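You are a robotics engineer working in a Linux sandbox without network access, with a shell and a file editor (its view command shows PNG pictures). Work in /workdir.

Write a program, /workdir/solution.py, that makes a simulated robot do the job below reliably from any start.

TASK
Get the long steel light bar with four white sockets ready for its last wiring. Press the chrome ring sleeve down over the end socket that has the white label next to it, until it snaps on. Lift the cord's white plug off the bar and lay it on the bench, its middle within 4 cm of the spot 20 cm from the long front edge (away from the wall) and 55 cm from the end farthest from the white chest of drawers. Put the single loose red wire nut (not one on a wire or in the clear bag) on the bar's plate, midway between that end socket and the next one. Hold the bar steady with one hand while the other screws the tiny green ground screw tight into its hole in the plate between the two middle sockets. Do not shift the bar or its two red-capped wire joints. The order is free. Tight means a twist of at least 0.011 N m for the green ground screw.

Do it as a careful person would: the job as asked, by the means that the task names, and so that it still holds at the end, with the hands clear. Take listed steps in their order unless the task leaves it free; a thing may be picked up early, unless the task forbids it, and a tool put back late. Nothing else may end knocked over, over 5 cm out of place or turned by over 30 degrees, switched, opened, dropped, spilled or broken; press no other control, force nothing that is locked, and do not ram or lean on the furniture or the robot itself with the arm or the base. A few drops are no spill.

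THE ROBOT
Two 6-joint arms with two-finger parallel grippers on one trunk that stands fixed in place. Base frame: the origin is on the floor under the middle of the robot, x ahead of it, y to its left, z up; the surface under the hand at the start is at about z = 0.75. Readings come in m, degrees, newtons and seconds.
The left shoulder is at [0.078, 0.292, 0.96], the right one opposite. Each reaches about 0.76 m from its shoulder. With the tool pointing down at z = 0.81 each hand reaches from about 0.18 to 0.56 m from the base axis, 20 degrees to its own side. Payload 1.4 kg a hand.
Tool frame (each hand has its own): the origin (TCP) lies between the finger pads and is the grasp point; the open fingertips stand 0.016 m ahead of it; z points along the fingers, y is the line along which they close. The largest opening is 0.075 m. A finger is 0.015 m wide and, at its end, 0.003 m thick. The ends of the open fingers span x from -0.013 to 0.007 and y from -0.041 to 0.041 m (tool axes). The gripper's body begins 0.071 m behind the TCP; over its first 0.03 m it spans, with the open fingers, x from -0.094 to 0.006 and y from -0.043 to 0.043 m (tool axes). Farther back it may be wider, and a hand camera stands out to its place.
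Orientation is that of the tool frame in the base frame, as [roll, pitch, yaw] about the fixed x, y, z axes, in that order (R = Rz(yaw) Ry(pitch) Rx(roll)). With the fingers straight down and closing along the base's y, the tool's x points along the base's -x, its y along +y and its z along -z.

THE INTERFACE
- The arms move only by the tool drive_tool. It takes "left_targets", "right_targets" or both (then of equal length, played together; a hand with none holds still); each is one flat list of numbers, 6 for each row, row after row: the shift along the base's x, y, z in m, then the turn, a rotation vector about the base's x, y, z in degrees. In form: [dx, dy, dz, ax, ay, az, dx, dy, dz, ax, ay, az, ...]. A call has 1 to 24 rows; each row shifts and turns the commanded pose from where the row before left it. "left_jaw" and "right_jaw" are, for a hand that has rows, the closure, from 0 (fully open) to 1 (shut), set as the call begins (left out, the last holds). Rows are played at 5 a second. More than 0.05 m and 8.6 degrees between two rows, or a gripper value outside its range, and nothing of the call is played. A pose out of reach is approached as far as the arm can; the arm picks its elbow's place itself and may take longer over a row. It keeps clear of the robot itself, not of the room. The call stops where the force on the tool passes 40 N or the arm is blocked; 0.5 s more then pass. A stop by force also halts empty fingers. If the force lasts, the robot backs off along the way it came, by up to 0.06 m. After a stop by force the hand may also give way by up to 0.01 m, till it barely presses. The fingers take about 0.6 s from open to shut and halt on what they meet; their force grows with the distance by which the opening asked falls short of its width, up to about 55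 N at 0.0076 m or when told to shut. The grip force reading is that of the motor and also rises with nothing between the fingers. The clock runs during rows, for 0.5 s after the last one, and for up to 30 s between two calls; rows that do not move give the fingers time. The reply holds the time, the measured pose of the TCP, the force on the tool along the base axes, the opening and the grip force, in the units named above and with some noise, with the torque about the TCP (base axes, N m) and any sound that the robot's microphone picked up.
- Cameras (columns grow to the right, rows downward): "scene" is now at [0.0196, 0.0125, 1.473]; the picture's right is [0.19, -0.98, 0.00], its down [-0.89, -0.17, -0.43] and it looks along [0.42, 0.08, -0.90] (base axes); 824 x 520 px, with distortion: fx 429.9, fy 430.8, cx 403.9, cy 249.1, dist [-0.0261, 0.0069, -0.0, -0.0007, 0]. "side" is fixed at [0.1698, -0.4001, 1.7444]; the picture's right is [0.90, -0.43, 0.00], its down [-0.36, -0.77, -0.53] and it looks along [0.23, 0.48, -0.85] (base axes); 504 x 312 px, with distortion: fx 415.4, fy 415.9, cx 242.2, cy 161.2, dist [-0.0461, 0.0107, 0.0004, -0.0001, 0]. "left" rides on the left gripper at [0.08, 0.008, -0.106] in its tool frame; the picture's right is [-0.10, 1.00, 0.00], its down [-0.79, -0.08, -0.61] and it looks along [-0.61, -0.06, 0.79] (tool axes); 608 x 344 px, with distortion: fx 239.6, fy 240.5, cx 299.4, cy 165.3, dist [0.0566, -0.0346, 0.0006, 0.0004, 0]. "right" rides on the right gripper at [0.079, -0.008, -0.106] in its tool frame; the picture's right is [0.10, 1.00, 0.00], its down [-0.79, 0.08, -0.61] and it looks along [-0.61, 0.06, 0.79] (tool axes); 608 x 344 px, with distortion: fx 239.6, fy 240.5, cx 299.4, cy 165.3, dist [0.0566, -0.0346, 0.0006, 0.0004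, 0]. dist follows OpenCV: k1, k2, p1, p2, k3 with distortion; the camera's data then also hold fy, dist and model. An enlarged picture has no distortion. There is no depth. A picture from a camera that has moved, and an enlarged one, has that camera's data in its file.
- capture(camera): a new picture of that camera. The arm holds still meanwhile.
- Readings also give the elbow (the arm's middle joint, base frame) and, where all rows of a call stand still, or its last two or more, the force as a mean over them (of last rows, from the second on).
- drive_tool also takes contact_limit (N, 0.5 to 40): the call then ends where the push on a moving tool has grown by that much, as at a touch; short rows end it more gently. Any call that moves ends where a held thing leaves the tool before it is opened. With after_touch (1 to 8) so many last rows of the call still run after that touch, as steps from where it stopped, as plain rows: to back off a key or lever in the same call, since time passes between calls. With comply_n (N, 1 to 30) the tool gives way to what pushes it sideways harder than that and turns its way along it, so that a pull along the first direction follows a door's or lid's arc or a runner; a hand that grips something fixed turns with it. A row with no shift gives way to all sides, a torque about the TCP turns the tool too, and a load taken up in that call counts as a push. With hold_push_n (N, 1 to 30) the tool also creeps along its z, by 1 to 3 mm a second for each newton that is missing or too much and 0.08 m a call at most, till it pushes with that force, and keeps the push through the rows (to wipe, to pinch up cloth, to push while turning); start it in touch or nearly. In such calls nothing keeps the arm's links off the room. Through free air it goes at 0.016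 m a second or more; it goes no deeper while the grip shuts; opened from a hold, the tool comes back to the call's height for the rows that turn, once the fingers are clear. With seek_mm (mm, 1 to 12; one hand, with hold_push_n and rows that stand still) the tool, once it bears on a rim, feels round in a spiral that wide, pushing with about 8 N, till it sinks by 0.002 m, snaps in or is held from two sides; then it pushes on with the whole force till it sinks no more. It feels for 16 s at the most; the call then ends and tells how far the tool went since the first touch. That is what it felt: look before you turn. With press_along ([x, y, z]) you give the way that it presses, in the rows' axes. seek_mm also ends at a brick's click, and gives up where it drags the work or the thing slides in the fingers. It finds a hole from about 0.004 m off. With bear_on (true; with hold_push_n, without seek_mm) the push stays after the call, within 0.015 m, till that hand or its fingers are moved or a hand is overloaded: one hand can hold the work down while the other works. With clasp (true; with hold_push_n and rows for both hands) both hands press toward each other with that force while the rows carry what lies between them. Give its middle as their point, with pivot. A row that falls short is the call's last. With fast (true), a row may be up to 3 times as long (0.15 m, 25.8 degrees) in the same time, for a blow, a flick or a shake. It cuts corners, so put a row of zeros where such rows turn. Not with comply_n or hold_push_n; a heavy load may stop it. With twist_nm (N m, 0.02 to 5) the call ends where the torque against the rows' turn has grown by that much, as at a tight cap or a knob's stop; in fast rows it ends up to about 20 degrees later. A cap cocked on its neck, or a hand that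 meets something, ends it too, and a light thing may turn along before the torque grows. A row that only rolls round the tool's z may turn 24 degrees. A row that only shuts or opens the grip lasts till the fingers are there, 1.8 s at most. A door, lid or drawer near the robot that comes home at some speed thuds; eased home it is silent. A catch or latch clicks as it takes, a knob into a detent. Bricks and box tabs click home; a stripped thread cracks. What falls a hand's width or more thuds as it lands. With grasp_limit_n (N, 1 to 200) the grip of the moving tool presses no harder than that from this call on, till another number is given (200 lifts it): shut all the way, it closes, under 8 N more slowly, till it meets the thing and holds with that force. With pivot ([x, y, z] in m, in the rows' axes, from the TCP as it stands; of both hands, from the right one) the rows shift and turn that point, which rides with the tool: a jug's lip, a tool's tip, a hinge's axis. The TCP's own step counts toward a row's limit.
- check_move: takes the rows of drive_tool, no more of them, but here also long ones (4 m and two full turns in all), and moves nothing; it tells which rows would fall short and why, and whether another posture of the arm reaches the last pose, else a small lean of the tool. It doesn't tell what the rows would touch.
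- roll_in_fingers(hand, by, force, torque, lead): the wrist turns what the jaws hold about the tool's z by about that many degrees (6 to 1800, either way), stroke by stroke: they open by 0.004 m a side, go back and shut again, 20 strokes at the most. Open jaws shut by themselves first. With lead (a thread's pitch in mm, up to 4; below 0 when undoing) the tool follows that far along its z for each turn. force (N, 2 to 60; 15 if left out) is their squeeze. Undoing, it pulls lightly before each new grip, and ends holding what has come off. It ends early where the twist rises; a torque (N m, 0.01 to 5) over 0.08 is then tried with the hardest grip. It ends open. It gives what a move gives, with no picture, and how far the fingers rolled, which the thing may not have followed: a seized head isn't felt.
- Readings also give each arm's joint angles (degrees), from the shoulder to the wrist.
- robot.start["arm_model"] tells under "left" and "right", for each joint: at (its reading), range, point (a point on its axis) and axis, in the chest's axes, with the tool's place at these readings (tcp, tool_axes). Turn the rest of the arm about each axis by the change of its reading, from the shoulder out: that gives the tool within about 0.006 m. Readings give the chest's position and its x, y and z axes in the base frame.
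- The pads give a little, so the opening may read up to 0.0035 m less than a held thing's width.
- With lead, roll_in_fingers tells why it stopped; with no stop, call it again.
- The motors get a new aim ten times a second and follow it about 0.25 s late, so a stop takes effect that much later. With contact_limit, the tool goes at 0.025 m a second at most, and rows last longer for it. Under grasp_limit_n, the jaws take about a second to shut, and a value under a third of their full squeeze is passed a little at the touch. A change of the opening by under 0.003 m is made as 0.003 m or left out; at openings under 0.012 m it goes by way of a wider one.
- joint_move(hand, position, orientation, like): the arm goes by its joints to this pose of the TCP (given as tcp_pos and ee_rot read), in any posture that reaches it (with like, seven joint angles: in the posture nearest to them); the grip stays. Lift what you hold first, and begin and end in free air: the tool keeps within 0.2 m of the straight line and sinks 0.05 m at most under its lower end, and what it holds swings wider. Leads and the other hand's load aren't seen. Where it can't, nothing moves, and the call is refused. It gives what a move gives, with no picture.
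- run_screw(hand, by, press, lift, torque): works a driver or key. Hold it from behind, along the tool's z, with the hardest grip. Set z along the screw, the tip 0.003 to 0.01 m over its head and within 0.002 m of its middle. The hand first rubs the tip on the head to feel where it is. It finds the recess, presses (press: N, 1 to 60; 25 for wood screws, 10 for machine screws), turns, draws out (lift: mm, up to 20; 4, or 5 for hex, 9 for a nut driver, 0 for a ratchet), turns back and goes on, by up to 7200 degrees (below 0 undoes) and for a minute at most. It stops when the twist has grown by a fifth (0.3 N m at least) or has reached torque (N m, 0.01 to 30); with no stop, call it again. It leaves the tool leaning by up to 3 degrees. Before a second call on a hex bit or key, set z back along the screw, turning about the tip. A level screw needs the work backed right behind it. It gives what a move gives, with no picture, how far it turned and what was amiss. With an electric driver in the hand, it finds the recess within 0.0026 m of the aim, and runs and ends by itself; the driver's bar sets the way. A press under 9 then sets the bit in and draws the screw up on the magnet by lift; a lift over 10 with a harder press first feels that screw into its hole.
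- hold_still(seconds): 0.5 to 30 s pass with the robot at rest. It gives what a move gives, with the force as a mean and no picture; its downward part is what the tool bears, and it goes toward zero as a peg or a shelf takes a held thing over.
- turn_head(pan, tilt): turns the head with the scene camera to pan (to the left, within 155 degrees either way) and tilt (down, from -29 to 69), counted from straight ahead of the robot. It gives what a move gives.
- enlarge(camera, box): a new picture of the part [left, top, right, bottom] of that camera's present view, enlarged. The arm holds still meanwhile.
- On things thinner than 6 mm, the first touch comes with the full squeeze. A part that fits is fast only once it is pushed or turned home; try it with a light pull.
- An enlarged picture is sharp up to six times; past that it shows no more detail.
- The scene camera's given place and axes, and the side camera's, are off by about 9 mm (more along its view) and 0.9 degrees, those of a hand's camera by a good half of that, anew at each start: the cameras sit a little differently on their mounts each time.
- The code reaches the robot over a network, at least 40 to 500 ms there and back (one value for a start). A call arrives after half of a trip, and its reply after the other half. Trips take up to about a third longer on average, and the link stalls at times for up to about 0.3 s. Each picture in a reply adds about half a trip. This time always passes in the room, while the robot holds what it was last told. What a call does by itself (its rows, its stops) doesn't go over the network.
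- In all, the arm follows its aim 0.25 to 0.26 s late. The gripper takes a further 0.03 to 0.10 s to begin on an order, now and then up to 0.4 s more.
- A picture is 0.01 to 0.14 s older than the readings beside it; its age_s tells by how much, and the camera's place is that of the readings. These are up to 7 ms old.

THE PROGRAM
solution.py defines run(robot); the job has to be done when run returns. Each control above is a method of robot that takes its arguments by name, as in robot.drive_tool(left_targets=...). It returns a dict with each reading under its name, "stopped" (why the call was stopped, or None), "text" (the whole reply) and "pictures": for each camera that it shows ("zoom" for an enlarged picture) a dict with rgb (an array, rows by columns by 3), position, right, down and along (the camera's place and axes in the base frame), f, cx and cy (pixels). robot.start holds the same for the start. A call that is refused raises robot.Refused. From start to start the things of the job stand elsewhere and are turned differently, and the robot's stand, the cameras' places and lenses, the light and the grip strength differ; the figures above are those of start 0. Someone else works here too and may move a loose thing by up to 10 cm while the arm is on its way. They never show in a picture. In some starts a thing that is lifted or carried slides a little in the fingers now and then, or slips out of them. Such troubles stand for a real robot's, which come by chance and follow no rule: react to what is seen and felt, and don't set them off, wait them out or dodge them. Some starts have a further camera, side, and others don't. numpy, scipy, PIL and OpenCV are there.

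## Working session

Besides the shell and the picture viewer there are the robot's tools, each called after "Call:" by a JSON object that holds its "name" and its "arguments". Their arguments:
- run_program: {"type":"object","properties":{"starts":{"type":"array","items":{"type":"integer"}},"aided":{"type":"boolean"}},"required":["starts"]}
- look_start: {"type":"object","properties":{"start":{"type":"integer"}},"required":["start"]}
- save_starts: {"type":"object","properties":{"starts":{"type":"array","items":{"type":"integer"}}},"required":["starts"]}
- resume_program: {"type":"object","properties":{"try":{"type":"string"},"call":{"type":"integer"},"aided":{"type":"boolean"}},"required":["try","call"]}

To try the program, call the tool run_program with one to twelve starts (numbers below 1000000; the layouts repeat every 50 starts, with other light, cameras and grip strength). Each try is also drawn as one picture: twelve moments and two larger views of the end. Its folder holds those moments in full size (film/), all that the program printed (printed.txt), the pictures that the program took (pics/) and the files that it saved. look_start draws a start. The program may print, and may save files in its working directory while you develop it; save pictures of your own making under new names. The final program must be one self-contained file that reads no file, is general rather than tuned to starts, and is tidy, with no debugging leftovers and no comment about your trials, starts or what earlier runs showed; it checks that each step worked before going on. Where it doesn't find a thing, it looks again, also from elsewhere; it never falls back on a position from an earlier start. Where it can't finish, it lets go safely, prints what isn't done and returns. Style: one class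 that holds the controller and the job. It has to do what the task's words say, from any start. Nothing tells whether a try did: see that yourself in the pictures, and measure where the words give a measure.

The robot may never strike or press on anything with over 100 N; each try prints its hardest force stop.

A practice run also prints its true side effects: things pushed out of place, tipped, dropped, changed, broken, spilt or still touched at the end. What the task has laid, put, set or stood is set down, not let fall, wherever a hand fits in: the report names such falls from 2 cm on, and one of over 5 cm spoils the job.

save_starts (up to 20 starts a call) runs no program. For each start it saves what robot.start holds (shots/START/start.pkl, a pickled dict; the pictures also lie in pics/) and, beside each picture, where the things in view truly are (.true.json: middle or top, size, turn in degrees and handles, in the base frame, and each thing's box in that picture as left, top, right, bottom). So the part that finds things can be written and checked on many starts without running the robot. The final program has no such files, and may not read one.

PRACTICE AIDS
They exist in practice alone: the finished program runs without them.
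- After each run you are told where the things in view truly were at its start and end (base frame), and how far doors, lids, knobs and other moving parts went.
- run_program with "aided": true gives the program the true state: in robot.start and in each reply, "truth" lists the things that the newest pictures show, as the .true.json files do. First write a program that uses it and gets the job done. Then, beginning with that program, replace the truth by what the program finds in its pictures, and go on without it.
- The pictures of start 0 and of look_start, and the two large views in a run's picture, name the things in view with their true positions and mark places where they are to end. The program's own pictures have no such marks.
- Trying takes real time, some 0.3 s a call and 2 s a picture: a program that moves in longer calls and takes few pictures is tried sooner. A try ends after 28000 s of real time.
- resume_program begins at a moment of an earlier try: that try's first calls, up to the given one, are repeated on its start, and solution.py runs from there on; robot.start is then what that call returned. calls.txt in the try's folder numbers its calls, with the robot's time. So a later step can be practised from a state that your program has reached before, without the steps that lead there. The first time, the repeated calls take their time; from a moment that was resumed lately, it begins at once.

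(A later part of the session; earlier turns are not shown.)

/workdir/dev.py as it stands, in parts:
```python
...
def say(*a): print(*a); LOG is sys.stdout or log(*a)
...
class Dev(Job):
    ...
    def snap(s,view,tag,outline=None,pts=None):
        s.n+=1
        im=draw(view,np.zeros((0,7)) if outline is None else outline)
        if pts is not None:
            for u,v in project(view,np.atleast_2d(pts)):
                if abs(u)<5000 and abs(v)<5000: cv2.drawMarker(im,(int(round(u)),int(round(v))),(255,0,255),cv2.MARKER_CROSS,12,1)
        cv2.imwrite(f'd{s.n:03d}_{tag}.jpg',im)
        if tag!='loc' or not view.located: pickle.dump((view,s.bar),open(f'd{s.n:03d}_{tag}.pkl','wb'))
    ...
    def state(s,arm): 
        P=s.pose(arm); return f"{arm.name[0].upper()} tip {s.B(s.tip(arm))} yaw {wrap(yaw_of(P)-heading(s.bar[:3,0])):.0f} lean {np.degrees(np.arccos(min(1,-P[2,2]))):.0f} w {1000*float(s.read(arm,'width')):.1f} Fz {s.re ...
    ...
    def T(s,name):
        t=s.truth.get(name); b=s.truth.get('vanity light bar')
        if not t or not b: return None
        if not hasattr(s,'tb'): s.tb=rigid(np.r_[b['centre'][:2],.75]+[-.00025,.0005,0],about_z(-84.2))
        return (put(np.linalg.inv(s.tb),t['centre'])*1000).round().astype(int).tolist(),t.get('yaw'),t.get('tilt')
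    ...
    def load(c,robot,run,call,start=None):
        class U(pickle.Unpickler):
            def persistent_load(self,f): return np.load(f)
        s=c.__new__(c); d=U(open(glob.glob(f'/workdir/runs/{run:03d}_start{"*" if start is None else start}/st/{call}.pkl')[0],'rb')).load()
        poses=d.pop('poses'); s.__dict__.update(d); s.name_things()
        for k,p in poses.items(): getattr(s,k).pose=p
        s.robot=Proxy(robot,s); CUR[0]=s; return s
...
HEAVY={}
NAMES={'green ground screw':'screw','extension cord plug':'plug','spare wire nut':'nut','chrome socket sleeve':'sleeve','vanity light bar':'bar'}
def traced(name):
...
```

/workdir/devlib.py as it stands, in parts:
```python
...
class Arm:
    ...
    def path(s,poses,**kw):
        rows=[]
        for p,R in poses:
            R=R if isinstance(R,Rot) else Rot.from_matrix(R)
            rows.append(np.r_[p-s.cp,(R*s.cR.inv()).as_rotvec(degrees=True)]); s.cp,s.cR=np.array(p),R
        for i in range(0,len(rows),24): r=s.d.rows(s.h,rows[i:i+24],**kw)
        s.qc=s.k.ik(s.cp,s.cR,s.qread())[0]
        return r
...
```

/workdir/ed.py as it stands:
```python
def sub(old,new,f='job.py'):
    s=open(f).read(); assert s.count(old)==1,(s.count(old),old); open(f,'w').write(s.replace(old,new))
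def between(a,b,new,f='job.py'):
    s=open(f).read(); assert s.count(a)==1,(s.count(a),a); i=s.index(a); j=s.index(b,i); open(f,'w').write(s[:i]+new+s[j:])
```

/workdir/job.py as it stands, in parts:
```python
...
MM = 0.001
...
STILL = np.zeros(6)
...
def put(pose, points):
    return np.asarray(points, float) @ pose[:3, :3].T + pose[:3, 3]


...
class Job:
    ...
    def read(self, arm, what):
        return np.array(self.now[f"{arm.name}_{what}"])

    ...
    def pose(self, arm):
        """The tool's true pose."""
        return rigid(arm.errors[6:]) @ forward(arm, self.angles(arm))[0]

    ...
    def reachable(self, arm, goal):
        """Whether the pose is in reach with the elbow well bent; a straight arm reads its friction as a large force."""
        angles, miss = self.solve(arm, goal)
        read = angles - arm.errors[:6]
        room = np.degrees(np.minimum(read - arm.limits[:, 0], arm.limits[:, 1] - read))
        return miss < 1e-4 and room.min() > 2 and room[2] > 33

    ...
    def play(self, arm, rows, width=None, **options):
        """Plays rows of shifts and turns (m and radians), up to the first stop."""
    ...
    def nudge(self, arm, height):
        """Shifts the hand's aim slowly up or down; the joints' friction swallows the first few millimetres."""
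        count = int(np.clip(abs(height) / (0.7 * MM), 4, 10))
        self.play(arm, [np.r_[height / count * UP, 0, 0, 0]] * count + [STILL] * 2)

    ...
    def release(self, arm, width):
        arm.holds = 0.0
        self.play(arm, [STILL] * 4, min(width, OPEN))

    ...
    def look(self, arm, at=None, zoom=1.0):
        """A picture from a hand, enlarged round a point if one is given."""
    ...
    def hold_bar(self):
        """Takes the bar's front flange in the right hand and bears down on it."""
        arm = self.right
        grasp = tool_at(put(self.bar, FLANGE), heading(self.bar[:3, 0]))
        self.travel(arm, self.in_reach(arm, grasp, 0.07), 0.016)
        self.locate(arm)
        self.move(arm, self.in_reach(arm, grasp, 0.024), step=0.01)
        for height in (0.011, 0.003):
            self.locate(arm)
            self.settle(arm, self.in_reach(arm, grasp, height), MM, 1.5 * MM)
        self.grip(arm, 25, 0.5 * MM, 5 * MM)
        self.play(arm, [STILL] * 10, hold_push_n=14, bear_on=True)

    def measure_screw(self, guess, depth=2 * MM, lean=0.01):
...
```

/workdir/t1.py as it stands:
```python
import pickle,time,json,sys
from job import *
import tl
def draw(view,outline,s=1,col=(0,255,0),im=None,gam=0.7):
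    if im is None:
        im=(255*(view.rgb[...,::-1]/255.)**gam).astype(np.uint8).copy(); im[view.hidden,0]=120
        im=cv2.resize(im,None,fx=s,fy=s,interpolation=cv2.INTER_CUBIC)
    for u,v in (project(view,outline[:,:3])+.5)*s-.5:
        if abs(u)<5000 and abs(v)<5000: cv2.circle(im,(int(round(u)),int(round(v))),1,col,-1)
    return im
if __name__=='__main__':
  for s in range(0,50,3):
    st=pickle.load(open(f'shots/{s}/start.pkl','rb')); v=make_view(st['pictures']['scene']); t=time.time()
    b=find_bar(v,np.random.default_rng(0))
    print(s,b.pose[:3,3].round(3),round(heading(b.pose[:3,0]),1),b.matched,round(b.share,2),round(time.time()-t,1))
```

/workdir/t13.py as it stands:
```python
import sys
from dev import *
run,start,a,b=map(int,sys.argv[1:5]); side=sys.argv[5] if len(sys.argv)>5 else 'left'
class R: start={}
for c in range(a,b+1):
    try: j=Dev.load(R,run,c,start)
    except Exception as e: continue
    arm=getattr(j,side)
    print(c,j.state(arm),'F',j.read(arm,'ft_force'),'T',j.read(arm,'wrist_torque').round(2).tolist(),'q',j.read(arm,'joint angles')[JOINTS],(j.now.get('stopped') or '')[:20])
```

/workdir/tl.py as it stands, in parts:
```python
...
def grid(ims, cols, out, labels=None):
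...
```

```bash
cd /workdir && cat tl.py; ls runs/043_start9/ | grep -E 'd0(2[5-9]|3[0-9]).*jpg' | tr '\n' ' '; python t13.py 43 9 168 175 | cut -c1-200; grep -v -E '^  (locate|speck|nuts|cord)' runs/043_start9/log.txt | awk '/let_go @172/{p=1} p' | cut -c1-240 | head -30
```

```text
import cv2, numpy as np, json, pickle, glob
def crop(path, box=None, s=3, out='v/a.png', interp=cv2.INTER_CUBIC):
    im=cv2.imread(path)
    if box: im=im[box[1]:box[3],box[0]:box[2]]
    im=cv2.resize(im,None,fx=s,fy=s,interpolation=interp)
    if out: cv2.imwrite(out,im)
    return im
def grid(ims, cols, out, labels=None):
    h=max(i.shape[0] for i in ims); w=max(i.shape[1] for i in ims)
    rows=(len(ims)+cols-1)//cols
    g=np.zeros((rows*h,cols*w,3),np.uint8)
    for k,i in enumerate(ims):
        r,c=divmod(k,cols)
        if i.ndim==2: i=cv2.cvtColor(i,cv2.COLOR_GRAY2BGR)
        g[r*h:r*h+i.shape[0],c*w:c*w+i.shape[1]]=i
        if labels: cv2.putText(g,str(labels[k]),(c*w+4,r*h+16),cv2.FONT_HERSHEY_SIMPLEX,0.55,(0,255,255),1,cv2.LINE_AA)
    cv2.imwrite(out,g)
def plot(series, out=None, W=600, H=330, title='', lines=True):
    im=np.full((H,W,3),255,np.uint8)
    X=np.concatenate([np.asarray(s[0],float) for s in series]); Y=np.concatenate([np.asarray(s[1],float) for s in series])
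    x0,x1,y0,y1=X.min(),X.max()+1e-9,Y.min(),Y.max()+1e-9
    f=lambda x,y:(int(55+(x-x0)/(x1-x0)*(W-70)),int(H-25-(y-y0)/(y1-y0)*(H-50)))
    for t in np.linspace(0,1,5):
        y=y0+t*(y1-y0); x=x0+t*(x1-x0)
        cv2.line(im,f(x0,y),f(x1,y),(220,220,220)); cv2.putText(im,f'{y:.3g}',(2,f(x0,y)[1]),0,0.4,(0,0,0))
        cv2.line(im,f(x,y0),f(x,y1),(220,220,220)); cv2.putText(im,f'{x:.3g}',(f(x,y0)[0]-15,H-5),0,0.4,(0,0,0))
    cols=[(200,0,0),(0,0,220),(0,150,0),(0,140,255),(160,0,160),(100,100,100)]
    for k,(xs,ys) in enumerate(series):
        P=[f(x,y) for x,y in zip(xs,ys)]
        for i,p in enumerate(P):
            cv2.circle(im,p,2,cols[k%6],-1)
            if i and lines: cv2.line(im,P[i-1],p,cols[k%6],1,cv2.LINE_AA)
    cv2.putText(im,title,(60,15),0,0.5,(0,0,0))
    if out: cv2.imwrite(out,im)
    return im
def sheet(run,out='v/b.png',cols=3,sel=None,s=1.0,kinds=None):
    fs=sorted(f for f in glob.glob(f'{run}/pics/*.png') if '/000_' not in f and (kinds is None or any(k in f.split('/')[-1] for k in kinds)))
    if sel is not None: fs=fs[sel] if isinstance(sel,slice) else [fs[i] for i in sel]
    ims=[cv2.imread(f) for f in fs]
    ims=[cv2.resize(i,(int(608*s),int(i.shape[0]*608*s/i.shape[1])),interpolation=cv2.INTER_AREA) for i in ims]
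    grid(ims,cols,out,[f.split('/')[-1][:-4] for f in fs]); return fs
def dsheet(run,out='v/a.png',cols=3,sel=None,s=1.0,pat='d*.jpg'):
    fs=sorted(glob.glob(f'{run}/{pat}'))
    if sel is not None: fs=fs[sel] if isinstance(sel,slice) else [fs[i] for i in sel]
    ims=[cv2.imread(f) for f in fs]
    ims=[cv2.resize(i,(int(608*s),int(i.shape[0]*608*s/i.shape[1])),interpolation=cv2.INTER_AREA) for i in ims]
    grid(ims,cols,out,[f.split('/')[-1][:-4] for f in fs]); return fs
def last(k=1): return sorted(glob.glob('/workdir/runs/*'))[-k]
d025_bar.jpg d026_plug.jpg d027_loc.jpg d028_bar.jpg d029_speck.jpg d030_loc.jpg d031_loc.jpg d032_loc.jpg d033_loc.jpg d034_speck.jpg d035_loc.jpg d036_speck.jpg d037_screw.jpg d038_screw.jpg d039_screw.jpg 168 L tip [-146.4   81.5    7.1] yaw 80 lean 25 w 15.4 Fz 1.0 F [0.4 1.  1. ] T [0.02, 0.02, 0.04] q [ 3.4 49.4 83.9 19.9 90.6  0.9] 
169 L tip [-146.4   81.3    6.6] yaw 80 lean 25 w 15.4 Fz 0.8 F [ 2.4 -0.8  0.8] T [0.0, 0.07, 0.01] q [ 3.4 49.4 84.  19.7 90.6  0.9] 
170 L tip [-146.4   81.3    6.6] yaw 80 lean 25 w 15.4 Fz 0.1 F [ 2.2 -0.7  0.1] T [0.02, 0.05, 0.01] q [ 3.4 49.4 84.  19.7 90.6  0.9] 
171 L tip [-146.4   81.3    6.6] yaw 80 lean 25 w 15.4 Fz 0.1 F [ 2.2 -0.7  0.1] T [0.02, 0.05, 0.01] q [ 3.4 49.4 84.  19.7 90.6  0.9] 
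172 L tip [-146.3   80.7    6.7] yaw 80 lean 25 w 0.0 Fz -0.2 F [ 1.7 -0.9 -0.2] T [0.04, 0.04, -0.02] q [ 3.5 49.3 84.1 19.7 90.5  0.6] 
173 L tip [-146.7   80.7    6.6] yaw 80 lean 25 w 14.0 Fz 0.6 F [0.3 0.  0.6] T [0.02, 0.01, 0.0] q [ 3.4 49.3 84.1 19.7 90.5  0.6] 
174 L tip [-146.9   80.3    6.6] yaw 80 lean 25 w 14.0 Fz -1.1 F [ 1.1 -0.1 -1.1] T [0.01, -0.07, 0.01] q [ 3.4 49.3 84.1 19.9 90.5  0.6] 
175 L tip [-147.4   78.2    6.9] yaw 80 lean 25 w 14.0 Fz -1.4 F [-1.  -1.2 -1.4] T [0.0, -0.06, 0.03] q [ 3.4 49.3 83.9 20.7 90.5  0.6] 
> let_go @172 left
< release @172-173 None L tip [-146.7   80.7    6.6] yaw 80 lean 25 w 14.0 Fz 0.6 
< rise @173-177 None L tip [-147.3   79.8   12. ] yaw 80 lean 24 w 14.0 Fz -1.9 
< withdraw @173-178 None L tip [-146.1   82.9   65.7] yaw 80 lean 31 w 14.0 Fz -0.5 
< let_go @172-178 None L tip [-146.1   82.9   65.7] yaw 80 lean 31 w 14.0 Fz -0.5 
> let_go @178 right
  !! call 179 stopped in row 1 (right hand): the force on the tool passed its limit at 40 N (the readings are from after the stop); the commanded pose is now the measured one | right joints allow a turn about the tool's z of: [10.0, -230.0]
< release @178-179 None R tip [184.  -53.5   2.8] yaw 0 lean 2 w 11.9 Fz 1.0 
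< rise @179-184 None R tip [184.7 -54.   10.1] yaw 0 lean 2 w 7.8 Fz -2.4 
< withdraw @179-185 None R tip [184.2 -52.3  66.3] yaw 0 lean 4 w 7.8 Fz -0.6 
< let_go @178-185 None R tip [184.2 -52.3  66.3] yaw 0 lean 4 w 7.8 Fz -0.6 
> drive_screw @185 
> seek @190 ground screw
  fit#40 bar 320 0.83 [0.2 1.1 0. ] yaw 0 tilt 0
< seek @190-191 None L tip [-346.  -168.   205.9] yaw 113 lean 1 w 14.0 Fz 0.0 at [-123.9   86.6    6. ] truth [([-126, 87, 3], -70.0, 57)]
> hold_bar @191 
< settle @197-202 True R tip [185.2 -52.4  12.5] yaw -0 lean 0 w 15.8 Fz 1.1 miss [-0.2 -0.2  0. ]
< settle @203-205 True R tip [184.3 -52.4   5.6] yaw -0 lean 0 w 15.8 Fz 2.0 miss [-0.3  0.7  1.1]
< grip @205-206 None R tip [184.  -51.9   5.4] yaw -0 lean 0 w 1.9 Fz 2.5 
< hold_bar @191-207 None L tip [-345.8 -168.7  205.9] yaw 113 lean 1 w 14.0 Fz 0.5 
> start_screw @207 
> pick_screw @207 
> close_in @207 ground screw
< settle @211-215 True L tip [-124.1   92.1   24.4] yaw 78 lean 25 w 17.0 Fz 0.0 miss [ 0.8 -0.1 -1. ]
< settle @217-225 True L tip [-124.5   89.8   13.6] yaw 78 lean 25 w 17.0 Fz 0.6 miss [-1.   0.4 -0.9]
< close_in @207-225 None L tip [-124.5   89.8   13.6] yaw 78 lean 25 w 17.0 Fz 0.6 at [-124.8   87.     6. ] truth [([-126, 87, 3], -70.0, 57)]
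  fit#49 screw 23 0.23 [-125.7   83.8    5. ] yaw 105 tilt 0
< measure_screw @225-226 None L tip [-124.5   89.8   13.6] yaw 78 lean 25 w 17.0 Fz 0.6 
< pick_screw @207-226 RAISED Slipped("the screw isn't standing between the fingers")
< start_screw @207-226 RAISED Slipped("the screw isn't standing between the fingers")
```

```bash
cd /workdir && grep -E 'fit#(3[7-9]|49)' runs/043_start9/log.txt; python - <<'EOF'
from tl import *
fs=['runs/043_start9/d037_screw.jpg','runs/043_start9/d038_screw.jpg','runs/043_start9/d039_screw.jpg','runs/043_start9/d049_screw.jpg','runs/043_start25/d039_screw.jpg','runs/043_start25/d040_screw.jpg']
grid([cv2.imread(f) for f in fs],3,'v/a.png',[f[9:] for f in fs])
EOF
```

```text
  fit#37 screw 72 0.75 [-144.8   77.2    6.6] yaw 114 tilt 0
  fit#38 screw 67 0.66 [-146.8   76.7    7. ] yaw 114 tilt 0
  fit#39 screw 70 0.69 [-146.9   76.7    7.4] yaw 114 tilt 0
  fit#49 screw 23 0.23 [-125.7   83.8    5. ] yaw 105 tilt 0
```

View /workdir/v/a.png

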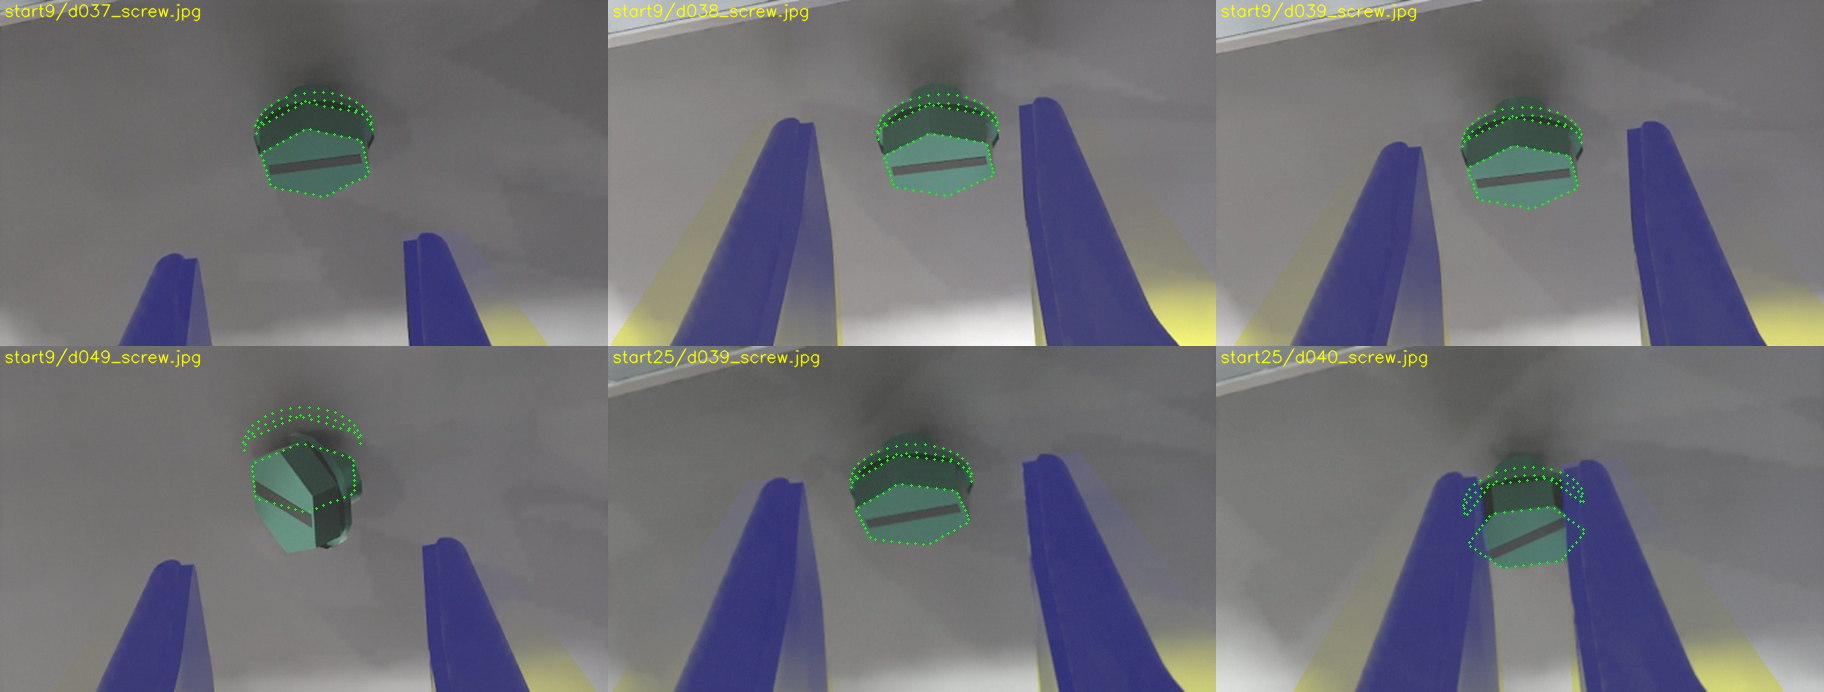

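```bash
cd /workdir && cat > e3.py <<'EOF'
from ed import *
sub('''        return miss < 1e-4 and room.min() > 2 and room[2] > 33''','''        return miss < 1e-4 and room.min() > 2 and np.degrees(read[2]) > 35''')
sub('''        """Takes the bar's front flange in the right hand and bears down on it."""''','''        """Takes the bar's front flange in the right hand."""''')
sub('''        self.play(arm, [STILL] * 10, hold_push_n=14, bear_on=True)
''','')
EOF
python e3.py; cat > solution.py <<'EOF'
import sys; sys.path.insert(0,'/workdir')
from dev import *
def run(robot):
    j=Dev.load(robot,43,171,9); arm=j.left
    def pic(tag):
        v=j.look(arm,put(j.pose(arm),[.004,0,.014]),8); j.snap(v,tag); say(tag,j.state(arm),j.T('green ground screw'))
    pic('before')
    for w in (.012,):
        j.play(arm,[STILL]*4,w); pic('w12')
    j.play(arm,[STILL]*12,0,grasp_limit_n=4); pic('g4')
    for f in (8,15,30):
        j.play(arm,[STILL]*6,0,grasp_limit_n=f); pic(f'g{f}')
    j.release(arm,.016); pic('rel')
    for k in range(10):
        j.nudge(arm,-2*MM); say(j.state(arm))
    pic('down')
EOF
cat runs/043_start9/calls.txt | sed -n 169,173p
```

```text
169 294.2 s drive_tool
170 295.9 s drive_tool
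171 296.0 s enlarge
172 298.9 s drive_tool
173 300.5 s drive_tool
```

Call:
{"name": "resume_program", "arguments": {"try": "043_start9", "call": 171, "aided": true}}

```text
start 9: the program ran to its end; ended at 326 s after 24 calls; force stops 0; side effects: ground screw tipped; light bar is still touched; picture: runs/044_start9/film.png
truly, at the start (base frame, m): fourth lampholder middle [0.529, -0.097, 0.767], turned to 0.0 degrees (shut -2.0, open 2.0); extension cord plug middle [0.506, 0.012, 0.76], turned -121.0 degrees; bench top top [0.46, -0.06, 0.75], turned -90.0 degrees; spare wire nut middle [0.308, -0.061, 0.762], turned 91.0 degrees; light bar last gap top [0.514, -0.026, 0.752], turned -84.0 degrees; vanity light bar middle [0.507, 0.119, 0.76], turned -84.0 degrees; wire nut middle [0.418, 0.094, 0.757], turned -152.0 degrees; wire nut middle [0.428, 0.118, 0.757], turned -127.0 degrees; white wire splice middle [0.423, 0.085, 0.757], turned -152.0 degrees; black wire splice middle [0.437, 0.112, 0.757], turned -127.0 degrees; neutral cord tail middle [0.431, 0.035, 0.753]; live cord tail middle [0.447, 0.051, 0.753]; white lead middle [0.494, 0.066, 0.78]; black lead middle [0.501, 0.062, 0.784]; second lampholder middle [0.499, 0.192, 0.767], turned to 0.0 degrees (shut -2.0, open 2.0); split cord end middle [0.438, -0.012, 0.752], turned -90.0 degrees
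truly, at the end (base frame, m): fourth lampholder middle [0.528, -0.096, 0.767], turned to 0.0 degrees (shut -2.0, open 2.0); extension cord plug middle [0.302, 0.246, 0.758], turned 161.0 degrees; bench top top [0.46, -0.06, 0.75], turned -90.0 degrees; spare wire nut middle [0.308, -0.061, 0.762], turned 91.0 degrees; light bar last gap top [0.513, -0.025, 0.752], turned -84.0 degrees; vanity light bar middle [0.506, 0.12, 0.76], turned -84.0 degrees; split cord end middle [0.437, -0.012, 0.752], turned -89.0 degrees; second lampholder middle [0.499, 0.192, 0.767], turned to 0.0 degrees (shut -2.0, open 2.0); first lampholder middle [0.484, 0.337, 0.767], turned to 0.0 degrees (shut -2.0, open 2.0); neutral cord tail middle [0.43, 0.035, 0.753]; extension cord middle [0.412, 0.029, 0.753]; third lampholder middle [0.514, 0.048, 0.767], turned to 0.0 degrees (shut -2.0, open 2.0); live cord tail middle [0.446, 0.051, 0.752]; black lead middle [0.499, 0.062, 0.784]; white lead middle [0.493, 0.066, 0.78]; mounting crossbar middle [0.625, -0.091, 0.751], turned -111.0 degrees
truly, parts that move: fourth lampholder turns from -2 (shut) to 2 (open) degrees: 0 at the start, 0 to 0 on the way, 0 at the end; second lampholder turns from -2 (shut) to 2 (open) degrees: 0 at the start, 0 to 0 on the way, 0 at the end; first lampholder turns from -2 (shut) to 2 (open) degrees: 0 at the start, 0 to 0 on the way, 0 at the end; reset button slides from 0 (shut) to 3 (open) mm: -0 at the start, -0 to -0 on the way, -0 at the end; power block switch turns from -12 (shut) to 12 (open) degrees: -12 at the start, -12 to -12 on the way, -12 at the end; third lampholder turns from -2 (shut) to 2 (open) degrees: 0 at the start, 0 to 0 on the way, 0 at the end
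before L tip [-146.4   81.3    6.6] yaw 80 lean 25 w 15.4 Fz 0.1 ([-143, 78, 3], -90.0, 0)
w12 L tip [-146.6   81.3    6.6] yaw 80 lean 25 w 12.4 Fz 0.0 ([-143, 78, 3], -90.0, 0)
g4 L tip [-146.8   81.2    6.5] yaw 80 lean 25 w 0.0 Fz -0.1 ([-200, 153, 3], 120.0, 57)
g8 L tip [-146.8   81.     6.5] yaw 80 lean 25 w 0.0 Fz -0.2 ([-200, 153, 3], 120.0, 57)
g15 L tip [-146.8   80.9    6.4] yaw 80 lean 25 w 0.0 Fz 0.0 ([-200, 153, 3], 120.0, 57)
g30 L tip [-146.9   81.     6.3] yaw 80 lean 25 w 0.0 Fz 0.5 ([-200, 153, 3], 120.0, 57)
rel L tip [-146.6   80.8    6.2] yaw 80 lean 25 w 16.0 Fz 0.5 ([-200, 153, 3], 120.0, 57)
L tip [-146.6   81.1    6.1] yaw 80 lean 25 w 16.0 Fz 1.4
L tip [-146.6   81.8    6.2] yaw 80 lean 25 w 16.0 Fz 0.7
L tip [-146.3   82.7    6.1] yaw 80 lean 26 w 16.0 Fz 1.9
L tip [-146.4   83.5    5.1] yaw 80 lean 26 w 16.0 Fz 1.2
L tip [-146.8   82.9    3.6] yaw 80 lean 26 w 16.0 Fz 3.0
L tip [-146.8   82.9    3.5] yaw 80 lean 26 w 16.0 Fz 3.1
L tip [-146.3   82.8    3.3] yaw 80 lean 26 w 16.0 Fz 4.3
L tip [-146.4   82.9    3.1] yaw 80 lean 26 w 16.0 Fz 4.3
L tip [-146.8   83.2    3. ] yaw 80 lean 26 w 16.0 Fz 6.3
L tip [-146.9   83.2    2.8] yaw 80 lean 26 w 16.0 Fz 7.0
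down L tip [-146.9   83.2    2.8] yaw 80 lean 26 w 16.0 Fz 7.0 ([-200, 153, 3], 120.0, 57)
```

```bash
cd /workdir && for s in 7 12 13; do echo == $s; grep -E '^< (grip|screw_in_hand|pick_screw|set_on_hole|thread_holds|start_screw|tighten_screw)' runs/043_start$s/log.txt | awk '/pick_screw|set_on|thread|start_screw|tighten|in_hand/{print; next} /grip/{ if(!t) print} ' | cut -c1-210 | sed -e 's/yaw [0-9]* lean//' -e 's/None L tip//' -e 's/L tip//' | awk '/tighten_screw/{print; t=0; next} /start_screw/{print; t=1; next} !t' | tail -n +3; done
```

```text
== 7
< grip @97-98 None R tip [185.5 -51.5   3.4] yaw -0 lean 0 w 1.9 Fz 1.4 
< grip @120-121  [-142.5   80.3    4.6]  26 w 6.5 Fz 1.5 
< screw_in_hand @121-122   [-142.5   80.3    4.6]  26 w 6.5 Fz 1.5  held [ 1.6  0.1 12.9] pitch -26
< grip @143-144  [-142.2   81.     5.3]  26 w 6.5 Fz 0.9 
< screw_in_hand @144-145   [-142.2   81.     5.3]  26 w 6.5 Fz 0.9  held [ 2.   0.1 13.8] pitch -26
< pick_screw @99-145   [-142.2   81.     5.3]  26 w 6.5 Fz 0.9 ([-142, 79, 3], -74.0, 0) held [ 2.   0.1 13.8] pitch -26
< screw_in_hand @154-155   [-26.2 -13.3  21.5]  25 w 6.5 Fz -1.3  held [ 2.   0.1 13.8] pitch -26
< set_on_hole @160-335  [-28.7 -17.   14.4]  26 w 6.5 Fz -2.5 plate_error 1.3 point [-27.4 -19.4   9.6]
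< thread_holds @336-338 False  [-23.3 -19.   23.7]  25 w 6.5 Fz -2.8 ([-27, -19, 20], -84.0, 5)
< screw_in_hand @341-342   [-25.2 -14.7  45.4]  25 w 6.5 Fz -0.3  held [ 2.2  0.2 13.8] pitch -26
< set_on_hole @345-494  [-27.3 -14.2  13.6]  25 w 6.5 Fz -2.5 plate_error 1.2 point [-26.1 -16.8   8.6]
< thread_holds @495-497 False  [-23.1 -15.5  20.8]  25 w 6.5 Fz -2.6 ([-25, -16, 18], -84.0, 2)
< screw_in_hand @500-501   [-23.8 -12.2  42.5]  25 w 6.5 Fz 0.4  held [ 1.9  0.1 13.9] pitch -26
< set_on_hole @505-518  [-24.9 -11.8   7.7]  25 w 6.5 Fz 2.2 plate_error 1.3 point [-23.6 -14.2   2.8]
< thread_holds @519-526 True  [-21.8 -12.    8.1]  25 w 6.5 Fz -0.4 ([-26, -11, 5], -84.0, 0)
< start_screw @99-526  [-21.8 -12.    8.1]  25 w 6.5 Fz -0.4 
< tighten_screw @526-701  [-23.7 -10.6   7.2]  26 w 15.8 Fz 0.0 
< grip @735-736 None R tip [326.6  26.2   6.6]  12 w 49.0 Fz 1.2 
< grip @792-793 None R tip [ 201.7 -183.4    9.2]  8 w 12.4 Fz 2.7 
== 12
< grip @107-108 None R tip [184.8 -52.3   5.4] yaw -0 lean 0 w 1.8 Fz 2.3 
< grip @159-160  [-143.5   82.6    4.9]  26 w 7.2 Fz 0.4 
< screw_in_hand @160-161   [-143.5   82.6    4.9]  26 w 7.2 Fz 0.4  held [ 2.8 -0.  13.7] pitch -26
< pick_screw @109-161   [-143.5   82.6    4.9]  26 w 7.2 Fz 0.4 ([-143, 78, 3], -89.0, 0) held [ 2.8 -0.  13.7] pitch -26
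< screw_in_hand @170-171   [-23.   -7.8  25.2]  25 w 7.2 Fz -1.8  held [ 2.9 -0.1 13.5] pitch -26
< set_on_hole @173-369  [-28.7 -14.8  13.2]  26 w 6.4 Fz -1.6 plate_error 0.9 point [-26.8 -17.9   8.2]
< thread_holds @370-372 False  [-21.5 -16.2  21.6]  25 w 6.4 Fz -2.0 ([-23, -18, 20], -85.0, 2)
< screw_in_hand @375-376   [-23.1 -12.4  42. ]  26 w 6.4 Fz 0.2  held [ 3.  -0.  13.3] pitch -26
< set_on_hole @379-552  [-28.  -13.8  13.4]  26 w 6.4 Fz -1.3 plate_error 1.1 point [-26.1 -17.2   8.5]
< thread_holds @553-555 False  [-20.6 -15.7  20.6]  25 w 6.4 Fz -2.0 ([-25, -16, 19], -84.0, 3)
< screw_in_hand @558-559   [-24.8 -11.6  41.6]  26 w 6.4 Fz 0.4  held [ 3.2  0.  13. ] pitch -26
< set_on_hole @562-712  [-28.1 -13.4  12.6]  26 w 6.4 Fz -2.6 plate_error 0.7 point [-26.1 -17.    8. ]
< thread_holds @713-715 False  [-21.8 -14.2  20.4]  25 w 6.4 Fz -2.0 ([-27, -10, 19], -84.0, 3)
< screw_in_hand @718-719   [-25.6 -10.   40.7]  25 w 6.4 Fz 0.4  held [ 2.8  0.1 13. ] pitch -26
< set_on_hole @723-771  [-23.8 -11.7   6.9]  26 w 6.4 Fz 1.8 plate_error 0.9 point [-22.  -15.1   2.4]
< thread_holds @772-777 False  [-22.3 -15.2  12. ]  25 w 6.4 Fz -2.6 ([-29, -11, 11], -85.0, 1)
< screw_in_hand @780-781 RAISED Slipped("the screw isn't upright in the fingers")
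< start_screw @109-781 RAISED Slipped("the screw isn't upright in the fingers")
< start_screw @826-985  [-21.7 -11.8   5.9]  25 w 6.4 Fz -0.2 
< tighten_screw @985-1154  [-25.1 -11.2   7.2]  26 w 15.8 Fz 0.6 
< grip @1189-1190 None R tip [332.8  18.7   6.4]  9 w 48.8 Fz 0.5 
< grip @1243-1244 None R tip [ 213.2 -152.3   10. ]  11 w 10.4 Fz 2.9 
== 13
< grip @94-95 None R tip [184.2 -51.9   5.8]  0 w 1.9 Fz 2.1 
< grip @120-121  [-144.2   79.4    7. ]  25 w 6.4 Fz 0.7 
< screw_in_hand @121-122   [-144.2   79.4    7. ]  25 w 6.4 Fz 0.7  held [ 2.5  0.  15. ] pitch -25
< pick_screw @96-122   [-144.2   79.4    7. ]  25 w 6.4 Fz 0.7 ([-144, 77, 3], -67.0, 2) held [ 2.5  0.  15. ] pitch -25
< screw_in_hand @132-133   [-27.1 -11.2  24.1]  25 w 6.4 Fz -1.3  held [ 2.5  0.1 14.9] pitch -25
< set_on_hole @138-156  [-25.2 -11.2   8.3]  26 w 6.4 Fz 3.6 plate_error 0.7 point [-23.8 -13.5   2.2]
< thread_holds @157-164 True  [-21.4 -12.    8.3]  25 w 6.4 Fz 1.3 ([-24, -13, 5], -87.0, 2)
< start_screw @96-164  [-21.4 -12.    8.3]  25 w 6.4 Fz 1.3 
< tighten_screw @164-366  [-26.8  -9.2   6.8]  27 w 15.7 Fz 0.1 
< grip @417-418 None R tip [330.2  22.9   7.5]  12 w 48.6 Fz -0.3 
< grip @480-481 None R tip [ 185.2 -201.     8.6]  14 w 12.5 Fz 1.5 
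```

```bash
cd /workdir && awk '/> set_on_hole @160/{p=1} p' runs/043_start7/log.txt | cut -c1-200 | head -32; python t13.py 43 7 160 182 | cut -c1-190
```

```text
> set_on_hole @160 
  locate#39 left  194 0.56 tw [ 0.6  0.7 -0.8] [ 0.  -0.   0.1] tip [-23.4 -10.8  15.7] 1.2
< lower @161-169  L tip [-25.8 -11.    9.4] yaw 120 lean 25 w 6.5 Fz 0.8 miss [-1.   0.8 -0.4]
  locate#40 left  178 0.52 tw [0.8 0.6 0. ] [-0.   0.   0.1] tip [-25.3 -11.9   9.4] 1.3
< lower @170-175  L tip [-25.4 -11.2   7.4] yaw 120 lean 25 w 6.5 Fz 1.9 miss [-1.1  0.5  0.2]
< nudge @175-176 None L tip [-25.5 -11.2   7.2] yaw 120 lean 25 w 6.5 Fz 4.0 
  locate#41 left  194 0.57 tw [ 0.5  0.6 -0.3] [0.1 0.1 0.1] tip [-25.  -11.7   7.5] 1.4
< rise @177-184 None L tip [-26.5 -13.4  14.2] yaw 120 lean 25 w 6.5 Fz -2.3 
  locate#42 left  200 0.58 tw [ 0.1 -0.1  0.8] [-0.  -0.1 -0.1] tip [-26.6 -13.5  13.4] 1.2
< lower @185-205  L tip [-24.2 -11.8  11.2] yaw 120 lean 25 w 6.5 Fz 1.0 miss [-0.3  0.   0.3]
  locate#43 left  200 0.59 tw [-0.7 -0.6 -0.3] [-0.   0.1  0. ] tip [-24.6 -11.1  11.5] 1.3
< lower @206-217  L tip [-24.  -11.2   8.1] yaw 120 lean 25 w 6.5 Fz 1.2 miss [ 0.4  0.  -0.2]
< nudge @217-218 None L tip [-24.7 -11.4   7.2] yaw 120 lean 25 w 6.5 Fz 2.8 
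  locate#44 left  183 0.54 tw [ 0.3 -0.3 -0.4] [ 0.  0. -0.] tip [-25.  -11.7   7.6] 1.3
< rise @219-225 None L tip [-27.  -14.5  12.3] yaw 120 lean 25 w 6.5 Fz -1.9 
  locate#45 left  196 0.58 tw [ 0.2 -0.4  0.5] [ 0.  -0.1 -0. ] tip [-27.4 -14.7  11.8] 1.3
< lower @226-241  L tip [-24.2 -12.6  12.2] yaw 120 lean 25 w 6.5 Fz -0.7 miss [-0.8  0.1  1.1]
  locate#46 left  181 0.53 tw [ 0.2  0.2 -0.1] [-0.1  0.  -0. ] tip [-24.  -12.7  12.2] 1.7
< lower @242-255  L tip [-25.  -12.    8.7] yaw 120 lean 26 w 6.5 Fz 1.3 miss [-0.3  0.9  0.3]
< nudge @255-256 None L tip [-25.1 -11.9   6.9] yaw 120 lean 26 w 6.5 Fz 3.0 
  locate#47 left  188 0.56 tw [-0.1  0.1 -0.7] [-0.   0.1  0.1] tip [-24.9 -11.8   7.5] 1.5
< rise @257-264 None L tip [-26.4 -13.3  16.1] yaw 120 lean 26 w 6.5 Fz -1.9 
  locate#48 left  189 0.55 tw [0.1 0.3 0.7] [ 0.  -0.1  0.1] tip [-26.1 -13.5  15.5] 1.9
< lower @265-275  L tip [-22.7 -10.7  15.4] yaw 120 lean 26 w 6.5 Fz 0.1 miss [ 1.1 -1.2  4.4]
  locate#49 left  196 0.56 tw [-0.3 -0.  -0.2] [-0.  0. -0.] tip [-22.7 -10.5  15.6] 1.4
< lower @276-291  L tip [-25.1 -11.1   7.4] yaw 120 lean 26 w 6.5 Fz 0.6 miss [ 0.5  1.2 -0.9]
< nudge @291-292 None L tip [-25.5 -10.7   7.2] yaw 120 lean 26 w 6.5 Fz 3.8 
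  locate#50 left  178 0.53 tw [ 1.   0.7 -0.4] [0.1 0.  0.1] tip [-24.9 -11.8   7.6] 1.5
< rise @293-300 None L tip [-28.6 -16.   13.3] yaw 119 lean 26 w 6.5 Fz -2.0 
  locate#51 left  186 0.55 tw [0.  0.1 0.7] [-0.1 -0.   0. ] tip [-28.5 -16.   12.6] 1.5
< lower @301-308  L tip [-24.3 -12.1  15.1] yaw 120 lean 26 w 6.5 Fz 0.4 miss [-0.2  0.3  4. ]
  locate#52 left  192 0.55 tw [-0.6  0.1 -0.2] [ 0.1 -0.   0. ] tip [-24.1 -11.5  15.3] 1.5
160 L tip [-24.  -10.   14.9] yaw 121 lean 25 w 6.5 Fz 0.9 F [1.2 0.1 0.9] T [0.0, 0.07, 0.04] q [ 34.   58.8  62.4  51.3 113.6  69.7] 
161 L tip [-23.4 -10.8  15.7] yaw 120 lean 25 w 6.5 Fz 0.9 F [1.2 0.1 0.9] T [0.0, 0.07, 0.04] q [ 34.   58.8  62.4  51.3 113.6  69.7] 
162 L tip [-25.  -11.3  13.8] yaw 120 lean 25 w 6.5 Fz -0.1 F [ 0.  -0.3 -0.1] T [0.0, 0.03, 0.0] q [ 33.9  58.8  62.9  51.  113.6  69.7] 
163 L tip [-24.9 -11.3  13.8] yaw 120 lean 25 w 6.5 Fz 0.5 F [-2.6  1.6  0.5] T [-0.04, 0.03, 0.0] q [ 33.9  58.9  62.8  51.  113.6  69.7] 
164 L tip [-24.7 -10.8  13.9] yaw 120 lean 25 w 6.5 Fz 0.2 F [-4.4  2.9  0.2] T [-0.02, -0.03, 0.02] q [ 33.9  58.9  62.8  51.  113.6  69.7] 
165 L tip [-24.3 -10.5  13.9] yaw 120 lean 25 w 6.5 Fz 0.6 F [-4.   2.8  0.6] T [0.0, 0.06, 0.0] q [ 33.9  58.9  62.6  51.  113.6  69.7] 
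166 L tip [-24.1 -10.   13. ] yaw 120 lean 25 w 6.5 Fz -0.5 F [-2.9  2.  -0.5] T [0.0, 0.05, 0.04] q [ 33.9  59.2  62.4  51.  113.6  69.7] 
167 L tip [-24.   -9.2  13.2] yaw 121 lean 25 w 6.5 Fz 0.9 F [-2.3  1.8  0.9] T [-0.04, -0.01, 0.02] q [ 33.8  59.2  62.4  50.8 113.6  69.7] 
168 L tip [-23.6  -9.   12.3] yaw 121 lean 25 w 6.5 Fz 1.6 F [ 1.1 -1.   1.6] T [0.03, 0.02, 0.02] q [ 33.9  59.2  62.7  50.4 113.6  69.6] 
169 L tip [-25.8 -11.    9.4] yaw 120 lean 25 w 6.5 Fz 0.8 F [ 1.  -0.8  0.8] T [0.02, 0.05, 0.0] q [ 33.9  59.1  63.3  50.2 113.7  69.6] 
170 L tip [-25.3 -11.9   9.4] yaw 120 lean 25 w 6.5 Fz 0.8 F [ 1.  -0.8  0.8] T [0.02, 0.05, 0.0] q [ 33.9  59.1  63.3  50.2 113.7  69.6] 
171 L tip [-25.4 -10.9   9.4] yaw 120 lean 25 w 6.5 Fz 1.0 F [ 0.4 -0.7  1. ] T [0.01, 0.04, 0.01] q [ 33.8  59.1  63.3  50.1 113.7  69.6] 
172 L tip [-25.5 -10.7   9.3] yaw 120 lean 25 w 6.5 Fz 1.3 F [-1.2  0.3  1.3] T [0.0, 0.06, 0.06] q [ 33.8  59.2  63.3  50.1 113.7  69.6] 
173 L tip [-25.7 -10.6   9.2] yaw 120 lean 25 w 6.5 Fz 1.4 F [-1.3  1.1  1.4] T [0.0, 0.06, 0.02] q [ 33.8  59.2  63.3  50.  113.7  69.6] 
174 L tip [-25.7 -10.6   9. ] yaw 120 lean 25 w 6.5 Fz 1.6 F [-1.7  1.2  1.6] T [0.0, 0.07, 0.03] q [ 33.8  59.2  63.3  50.  113.7  69.6] 
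175 L tip [-25.4 -11.2   7.4] yaw 120 lean 25 w 6.5 Fz 1.9 F [-4.8  3.5  1.9] T [-0.02, -0.01, 0.04] q [ 33.8  59.5  63.2  50.1 113.7  69.6] 
176 L tip [-25.5 -11.2   7.2] yaw 120 lean 25 w 6.5 Fz 4.0 F [-3.2  1.   4. ] T [0.02, 0.1, 0.04] q [ 33.8  59.5  63.2  50.  113.7  69.4] 
177 L tip [-25.  -11.7   7.5] yaw 120 lean 25 w 6.5 Fz 4.0 F [-3.2  1.   4. ] T [0.02, 0.1, 0.04] q [ 33.8  59.5  63.2  50.  113.7  69.4] 
178 L tip [-24.8 -11.8   7.6] yaw 120 lean 25 w 6.5 Fz 2.4 F [-2.   1.1  2.4] T [-0.04, 0.04, 0.03] q [ 33.8  59.5  63.2  50.  113.7  69.4] 
179 L tip [-25.  -11.6   7.7] yaw 120 lean 25 w 6.5 Fz 1.4 F [-5.3  2.4  1.4] T [-0.04, -0.08, 0.03] q [ 33.8  59.5  63.1  50.  113.7  69.4] 
180 L tip [-24.9 -11.6   7.8] yaw 120 lean 25 w 6.5 Fz -0.1 F [-4.8  3.8 -0.1] T [-0.02, -0.05, 0.01] q [ 33.8  59.5  63.1  50.1 113.7  69.4] 
181 L tip [-25.3 -11.4   8. ] yaw 120 lean 25 w 6.5 Fz -1.5 F [ 1.9 -1.4 -1.5] T [0.06, 0.01, 0.0] q [ 33.7  59.4  63.2  50.1 113.7  69.4] 
182 L tip [-24.7 -11.6   8.3] yaw 120 lean 25 w 6.5 Fz 0.5 F [-2.7  2.4  0.5] T [0.02, -0.06, 0.02] q [ 33.8  59.4  63.   50.2 113.7  69.4] 
```

```bash
cd /workdir && for s in 7 12 13 25; do echo == $s; awk '/> set_on_hole/{p=1; print "--"} /^< set_on_hole/{p=0; print substr($0,index($0,"plate_error"))} /^< thread_holds/{print $4} p&&/^< nudge/{getline; print substr($0,index($0,"tip"))}' runs/043_start$s/log.txt | sed -e 's/\] [0-9.]*$/]/' -e 's/tip //' | tr '\n' ' ' | sed 's/--/\n/g'; echo; done; grep -E 'fit#.*screw' runs/043_start12/log.txt | sed -n '1,22p' | cut -c1-100 | tail -8
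```

```text
== 7

 [-25.  -11.7   7.5] [-25.  -11.7   7.6] [-24.9 -11.8   7.5] [-24.9 -11.8   7.6] [-24.9 -11.7   7.7] plate_error 1.3 point [-27.4 -19.4   9.6] False 
 [-25.1 -11.4   7.6] [-25.1 -11.6   7.8] [-24.9 -11.6   7.7] [-24.9 -11.7   7.6] [-25.  -11.8   7.7] plate_error 1.2 point [-26.1 -16.8   8.6] False 
 [-24.9 -11.8   7.7] plate_error 1.3 point [-23.6 -14.2   2.8] True 
== 12

 [-26.4 -11.4   7.6] [-26.4 -11.5   7.6] [-26.4 -11.5   7.5] [-26.3 -11.6   7.5] [-26.3 -11.6   7.5] plate_error 0.9 point [-26.8 -17.9   8.2] False 
 [-26.5 -11.5   7.5] [-26.5 -11.6   7.5] [-26.4 -11.5   7.5] [-21.5  -8.7   7.3] [-26.4 -11.6   7.5] plate_error 1.1 point [-26.1 -17.2   8.5] False 
 [-26.5 -11.4   7.3] [-26.7 -11.3   7.2] [-27.6 -11.1   7. ] [-23.4  -8.2   7. ] [-26.9 -11.    6.8] plate_error 0.7 point [-26.1 -17.    8. ] False 
 [-26.4 -11.1   7. ] [-23.8 -11.7   6.9] plate_error 0.9 point [-22.  -15.1   2.4] False 
 [-25.9  -9.6   7.6] [-22.5  -9.    7. ] [-26.1  -9.7   6.7] plate_error 0.8 point [-23.8 -13.5   2.3] True 
== 13

 [-25.2 -11.2   8.3] plate_error 0.7 point [-23.8 -13.5   2.2] True 
== 25

 [-25.7 -10.    7.1] plate_error 0.8 point [-23.6 -13.4   2.3] True 
  fit#111 screw 31 0.63 [-24.3 -14.1  23.8] yaw 125 tilt 3
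  fit#121 screw 62 0.61 [-23.5 -17.    8.5] yaw 116 tilt 0
  fit#122 screw 66 0.65 [-23.3 -17.    8.4] yaw 119 tilt 0
  fit#123 screw 59 0.61 [-23.3 -16.9   8.1] yaw 59 tilt 0
  fit#124 screw 67 0.66 [-23.1 -16.6   7.9] yaw 117 tilt 0
  fit#125 screw 69 0.68 [-22.8 -16.7   7.9] yaw 117 tilt 0
  fit#126 screw 71 0.69 [-23.  -16.4   7.7] yaw 115 tilt 0
  fit#127 screw 66 0.64 [-22.6 -16.2   7.6] yaw 118 tilt 0
```

```bash
cd /workdir && grep -nE 'fit#.*screw|locate#3[5-9]' runs/043_start7/log.txt | cut -c1-120 | sed -n '1,24p' | tail -14; python - <<'EOF'
from dev import *
from tl import grid
ims=[];L=[]
for s,ns in ((7,(39,40,41)),(12,(44,45,46))):
  for n in ns:
    f=glob.glob(f'runs/043_start{s}/d{n:03d}_*.jpg')[0]; im=cv2.imread(f); ims.append(cv2.resize(im[150:300,200:420],None,fx=2.7,fy=2.7,interpolation=cv2.INTER_CUBIC)); L.append(f[9:])
grid(ims,3,'v/a.png',L)
EOF
```

```text
210:  fit#70 screw 37 0.71 [-22.6 -14.6  43.6] yaw -179 tilt 1
238:  fit#74 screw 75 0.78 [-22.  -16.2   9.1] yaw 59 tilt 0
248:  fit#75 screw 71 0.69 [-22.1 -16.4   8.8] yaw 119 tilt 0
258:  fit#76 screw 74 0.72 [-22.1 -16.7   8.9] yaw 117 tilt 0
268:  fit#77 screw 76 0.74 [-22.4 -16.9   8.8] yaw 119 tilt 0
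278:  fit#78 screw 77 0.75 [-22.1 -16.3   8.7] yaw 119 tilt 0
288:  fit#79 screw 75 0.73 [-22.3 -16.5   8.4] yaw 119 tilt 0
298:  fit#80 screw 79 0.77 [-22.4 -16.6   8.2] yaw 119 tilt 0
308:  fit#81 screw 74 0.79 [-22.2 -16.5   8. ] yaw 59 tilt 0
318:  fit#82 screw 73 0.71 [-21.7 -16.    7.9] yaw 118 tilt 0
328:  fit#83 screw 78 0.76 [-21.7 -16.    8.3] yaw 120 tilt 0
338:  fit#84 screw 79 0.77 [-21.4 -15.5   7.8] yaw 117 tilt 0
348:  fit#85 screw 71 0.69 [-21.5 -15.5   7.5] yaw 119 tilt 0
360:  fit#86 screw 71 0.74 [-22.4 -14.5   7.7] yaw 117 tilt 0
```

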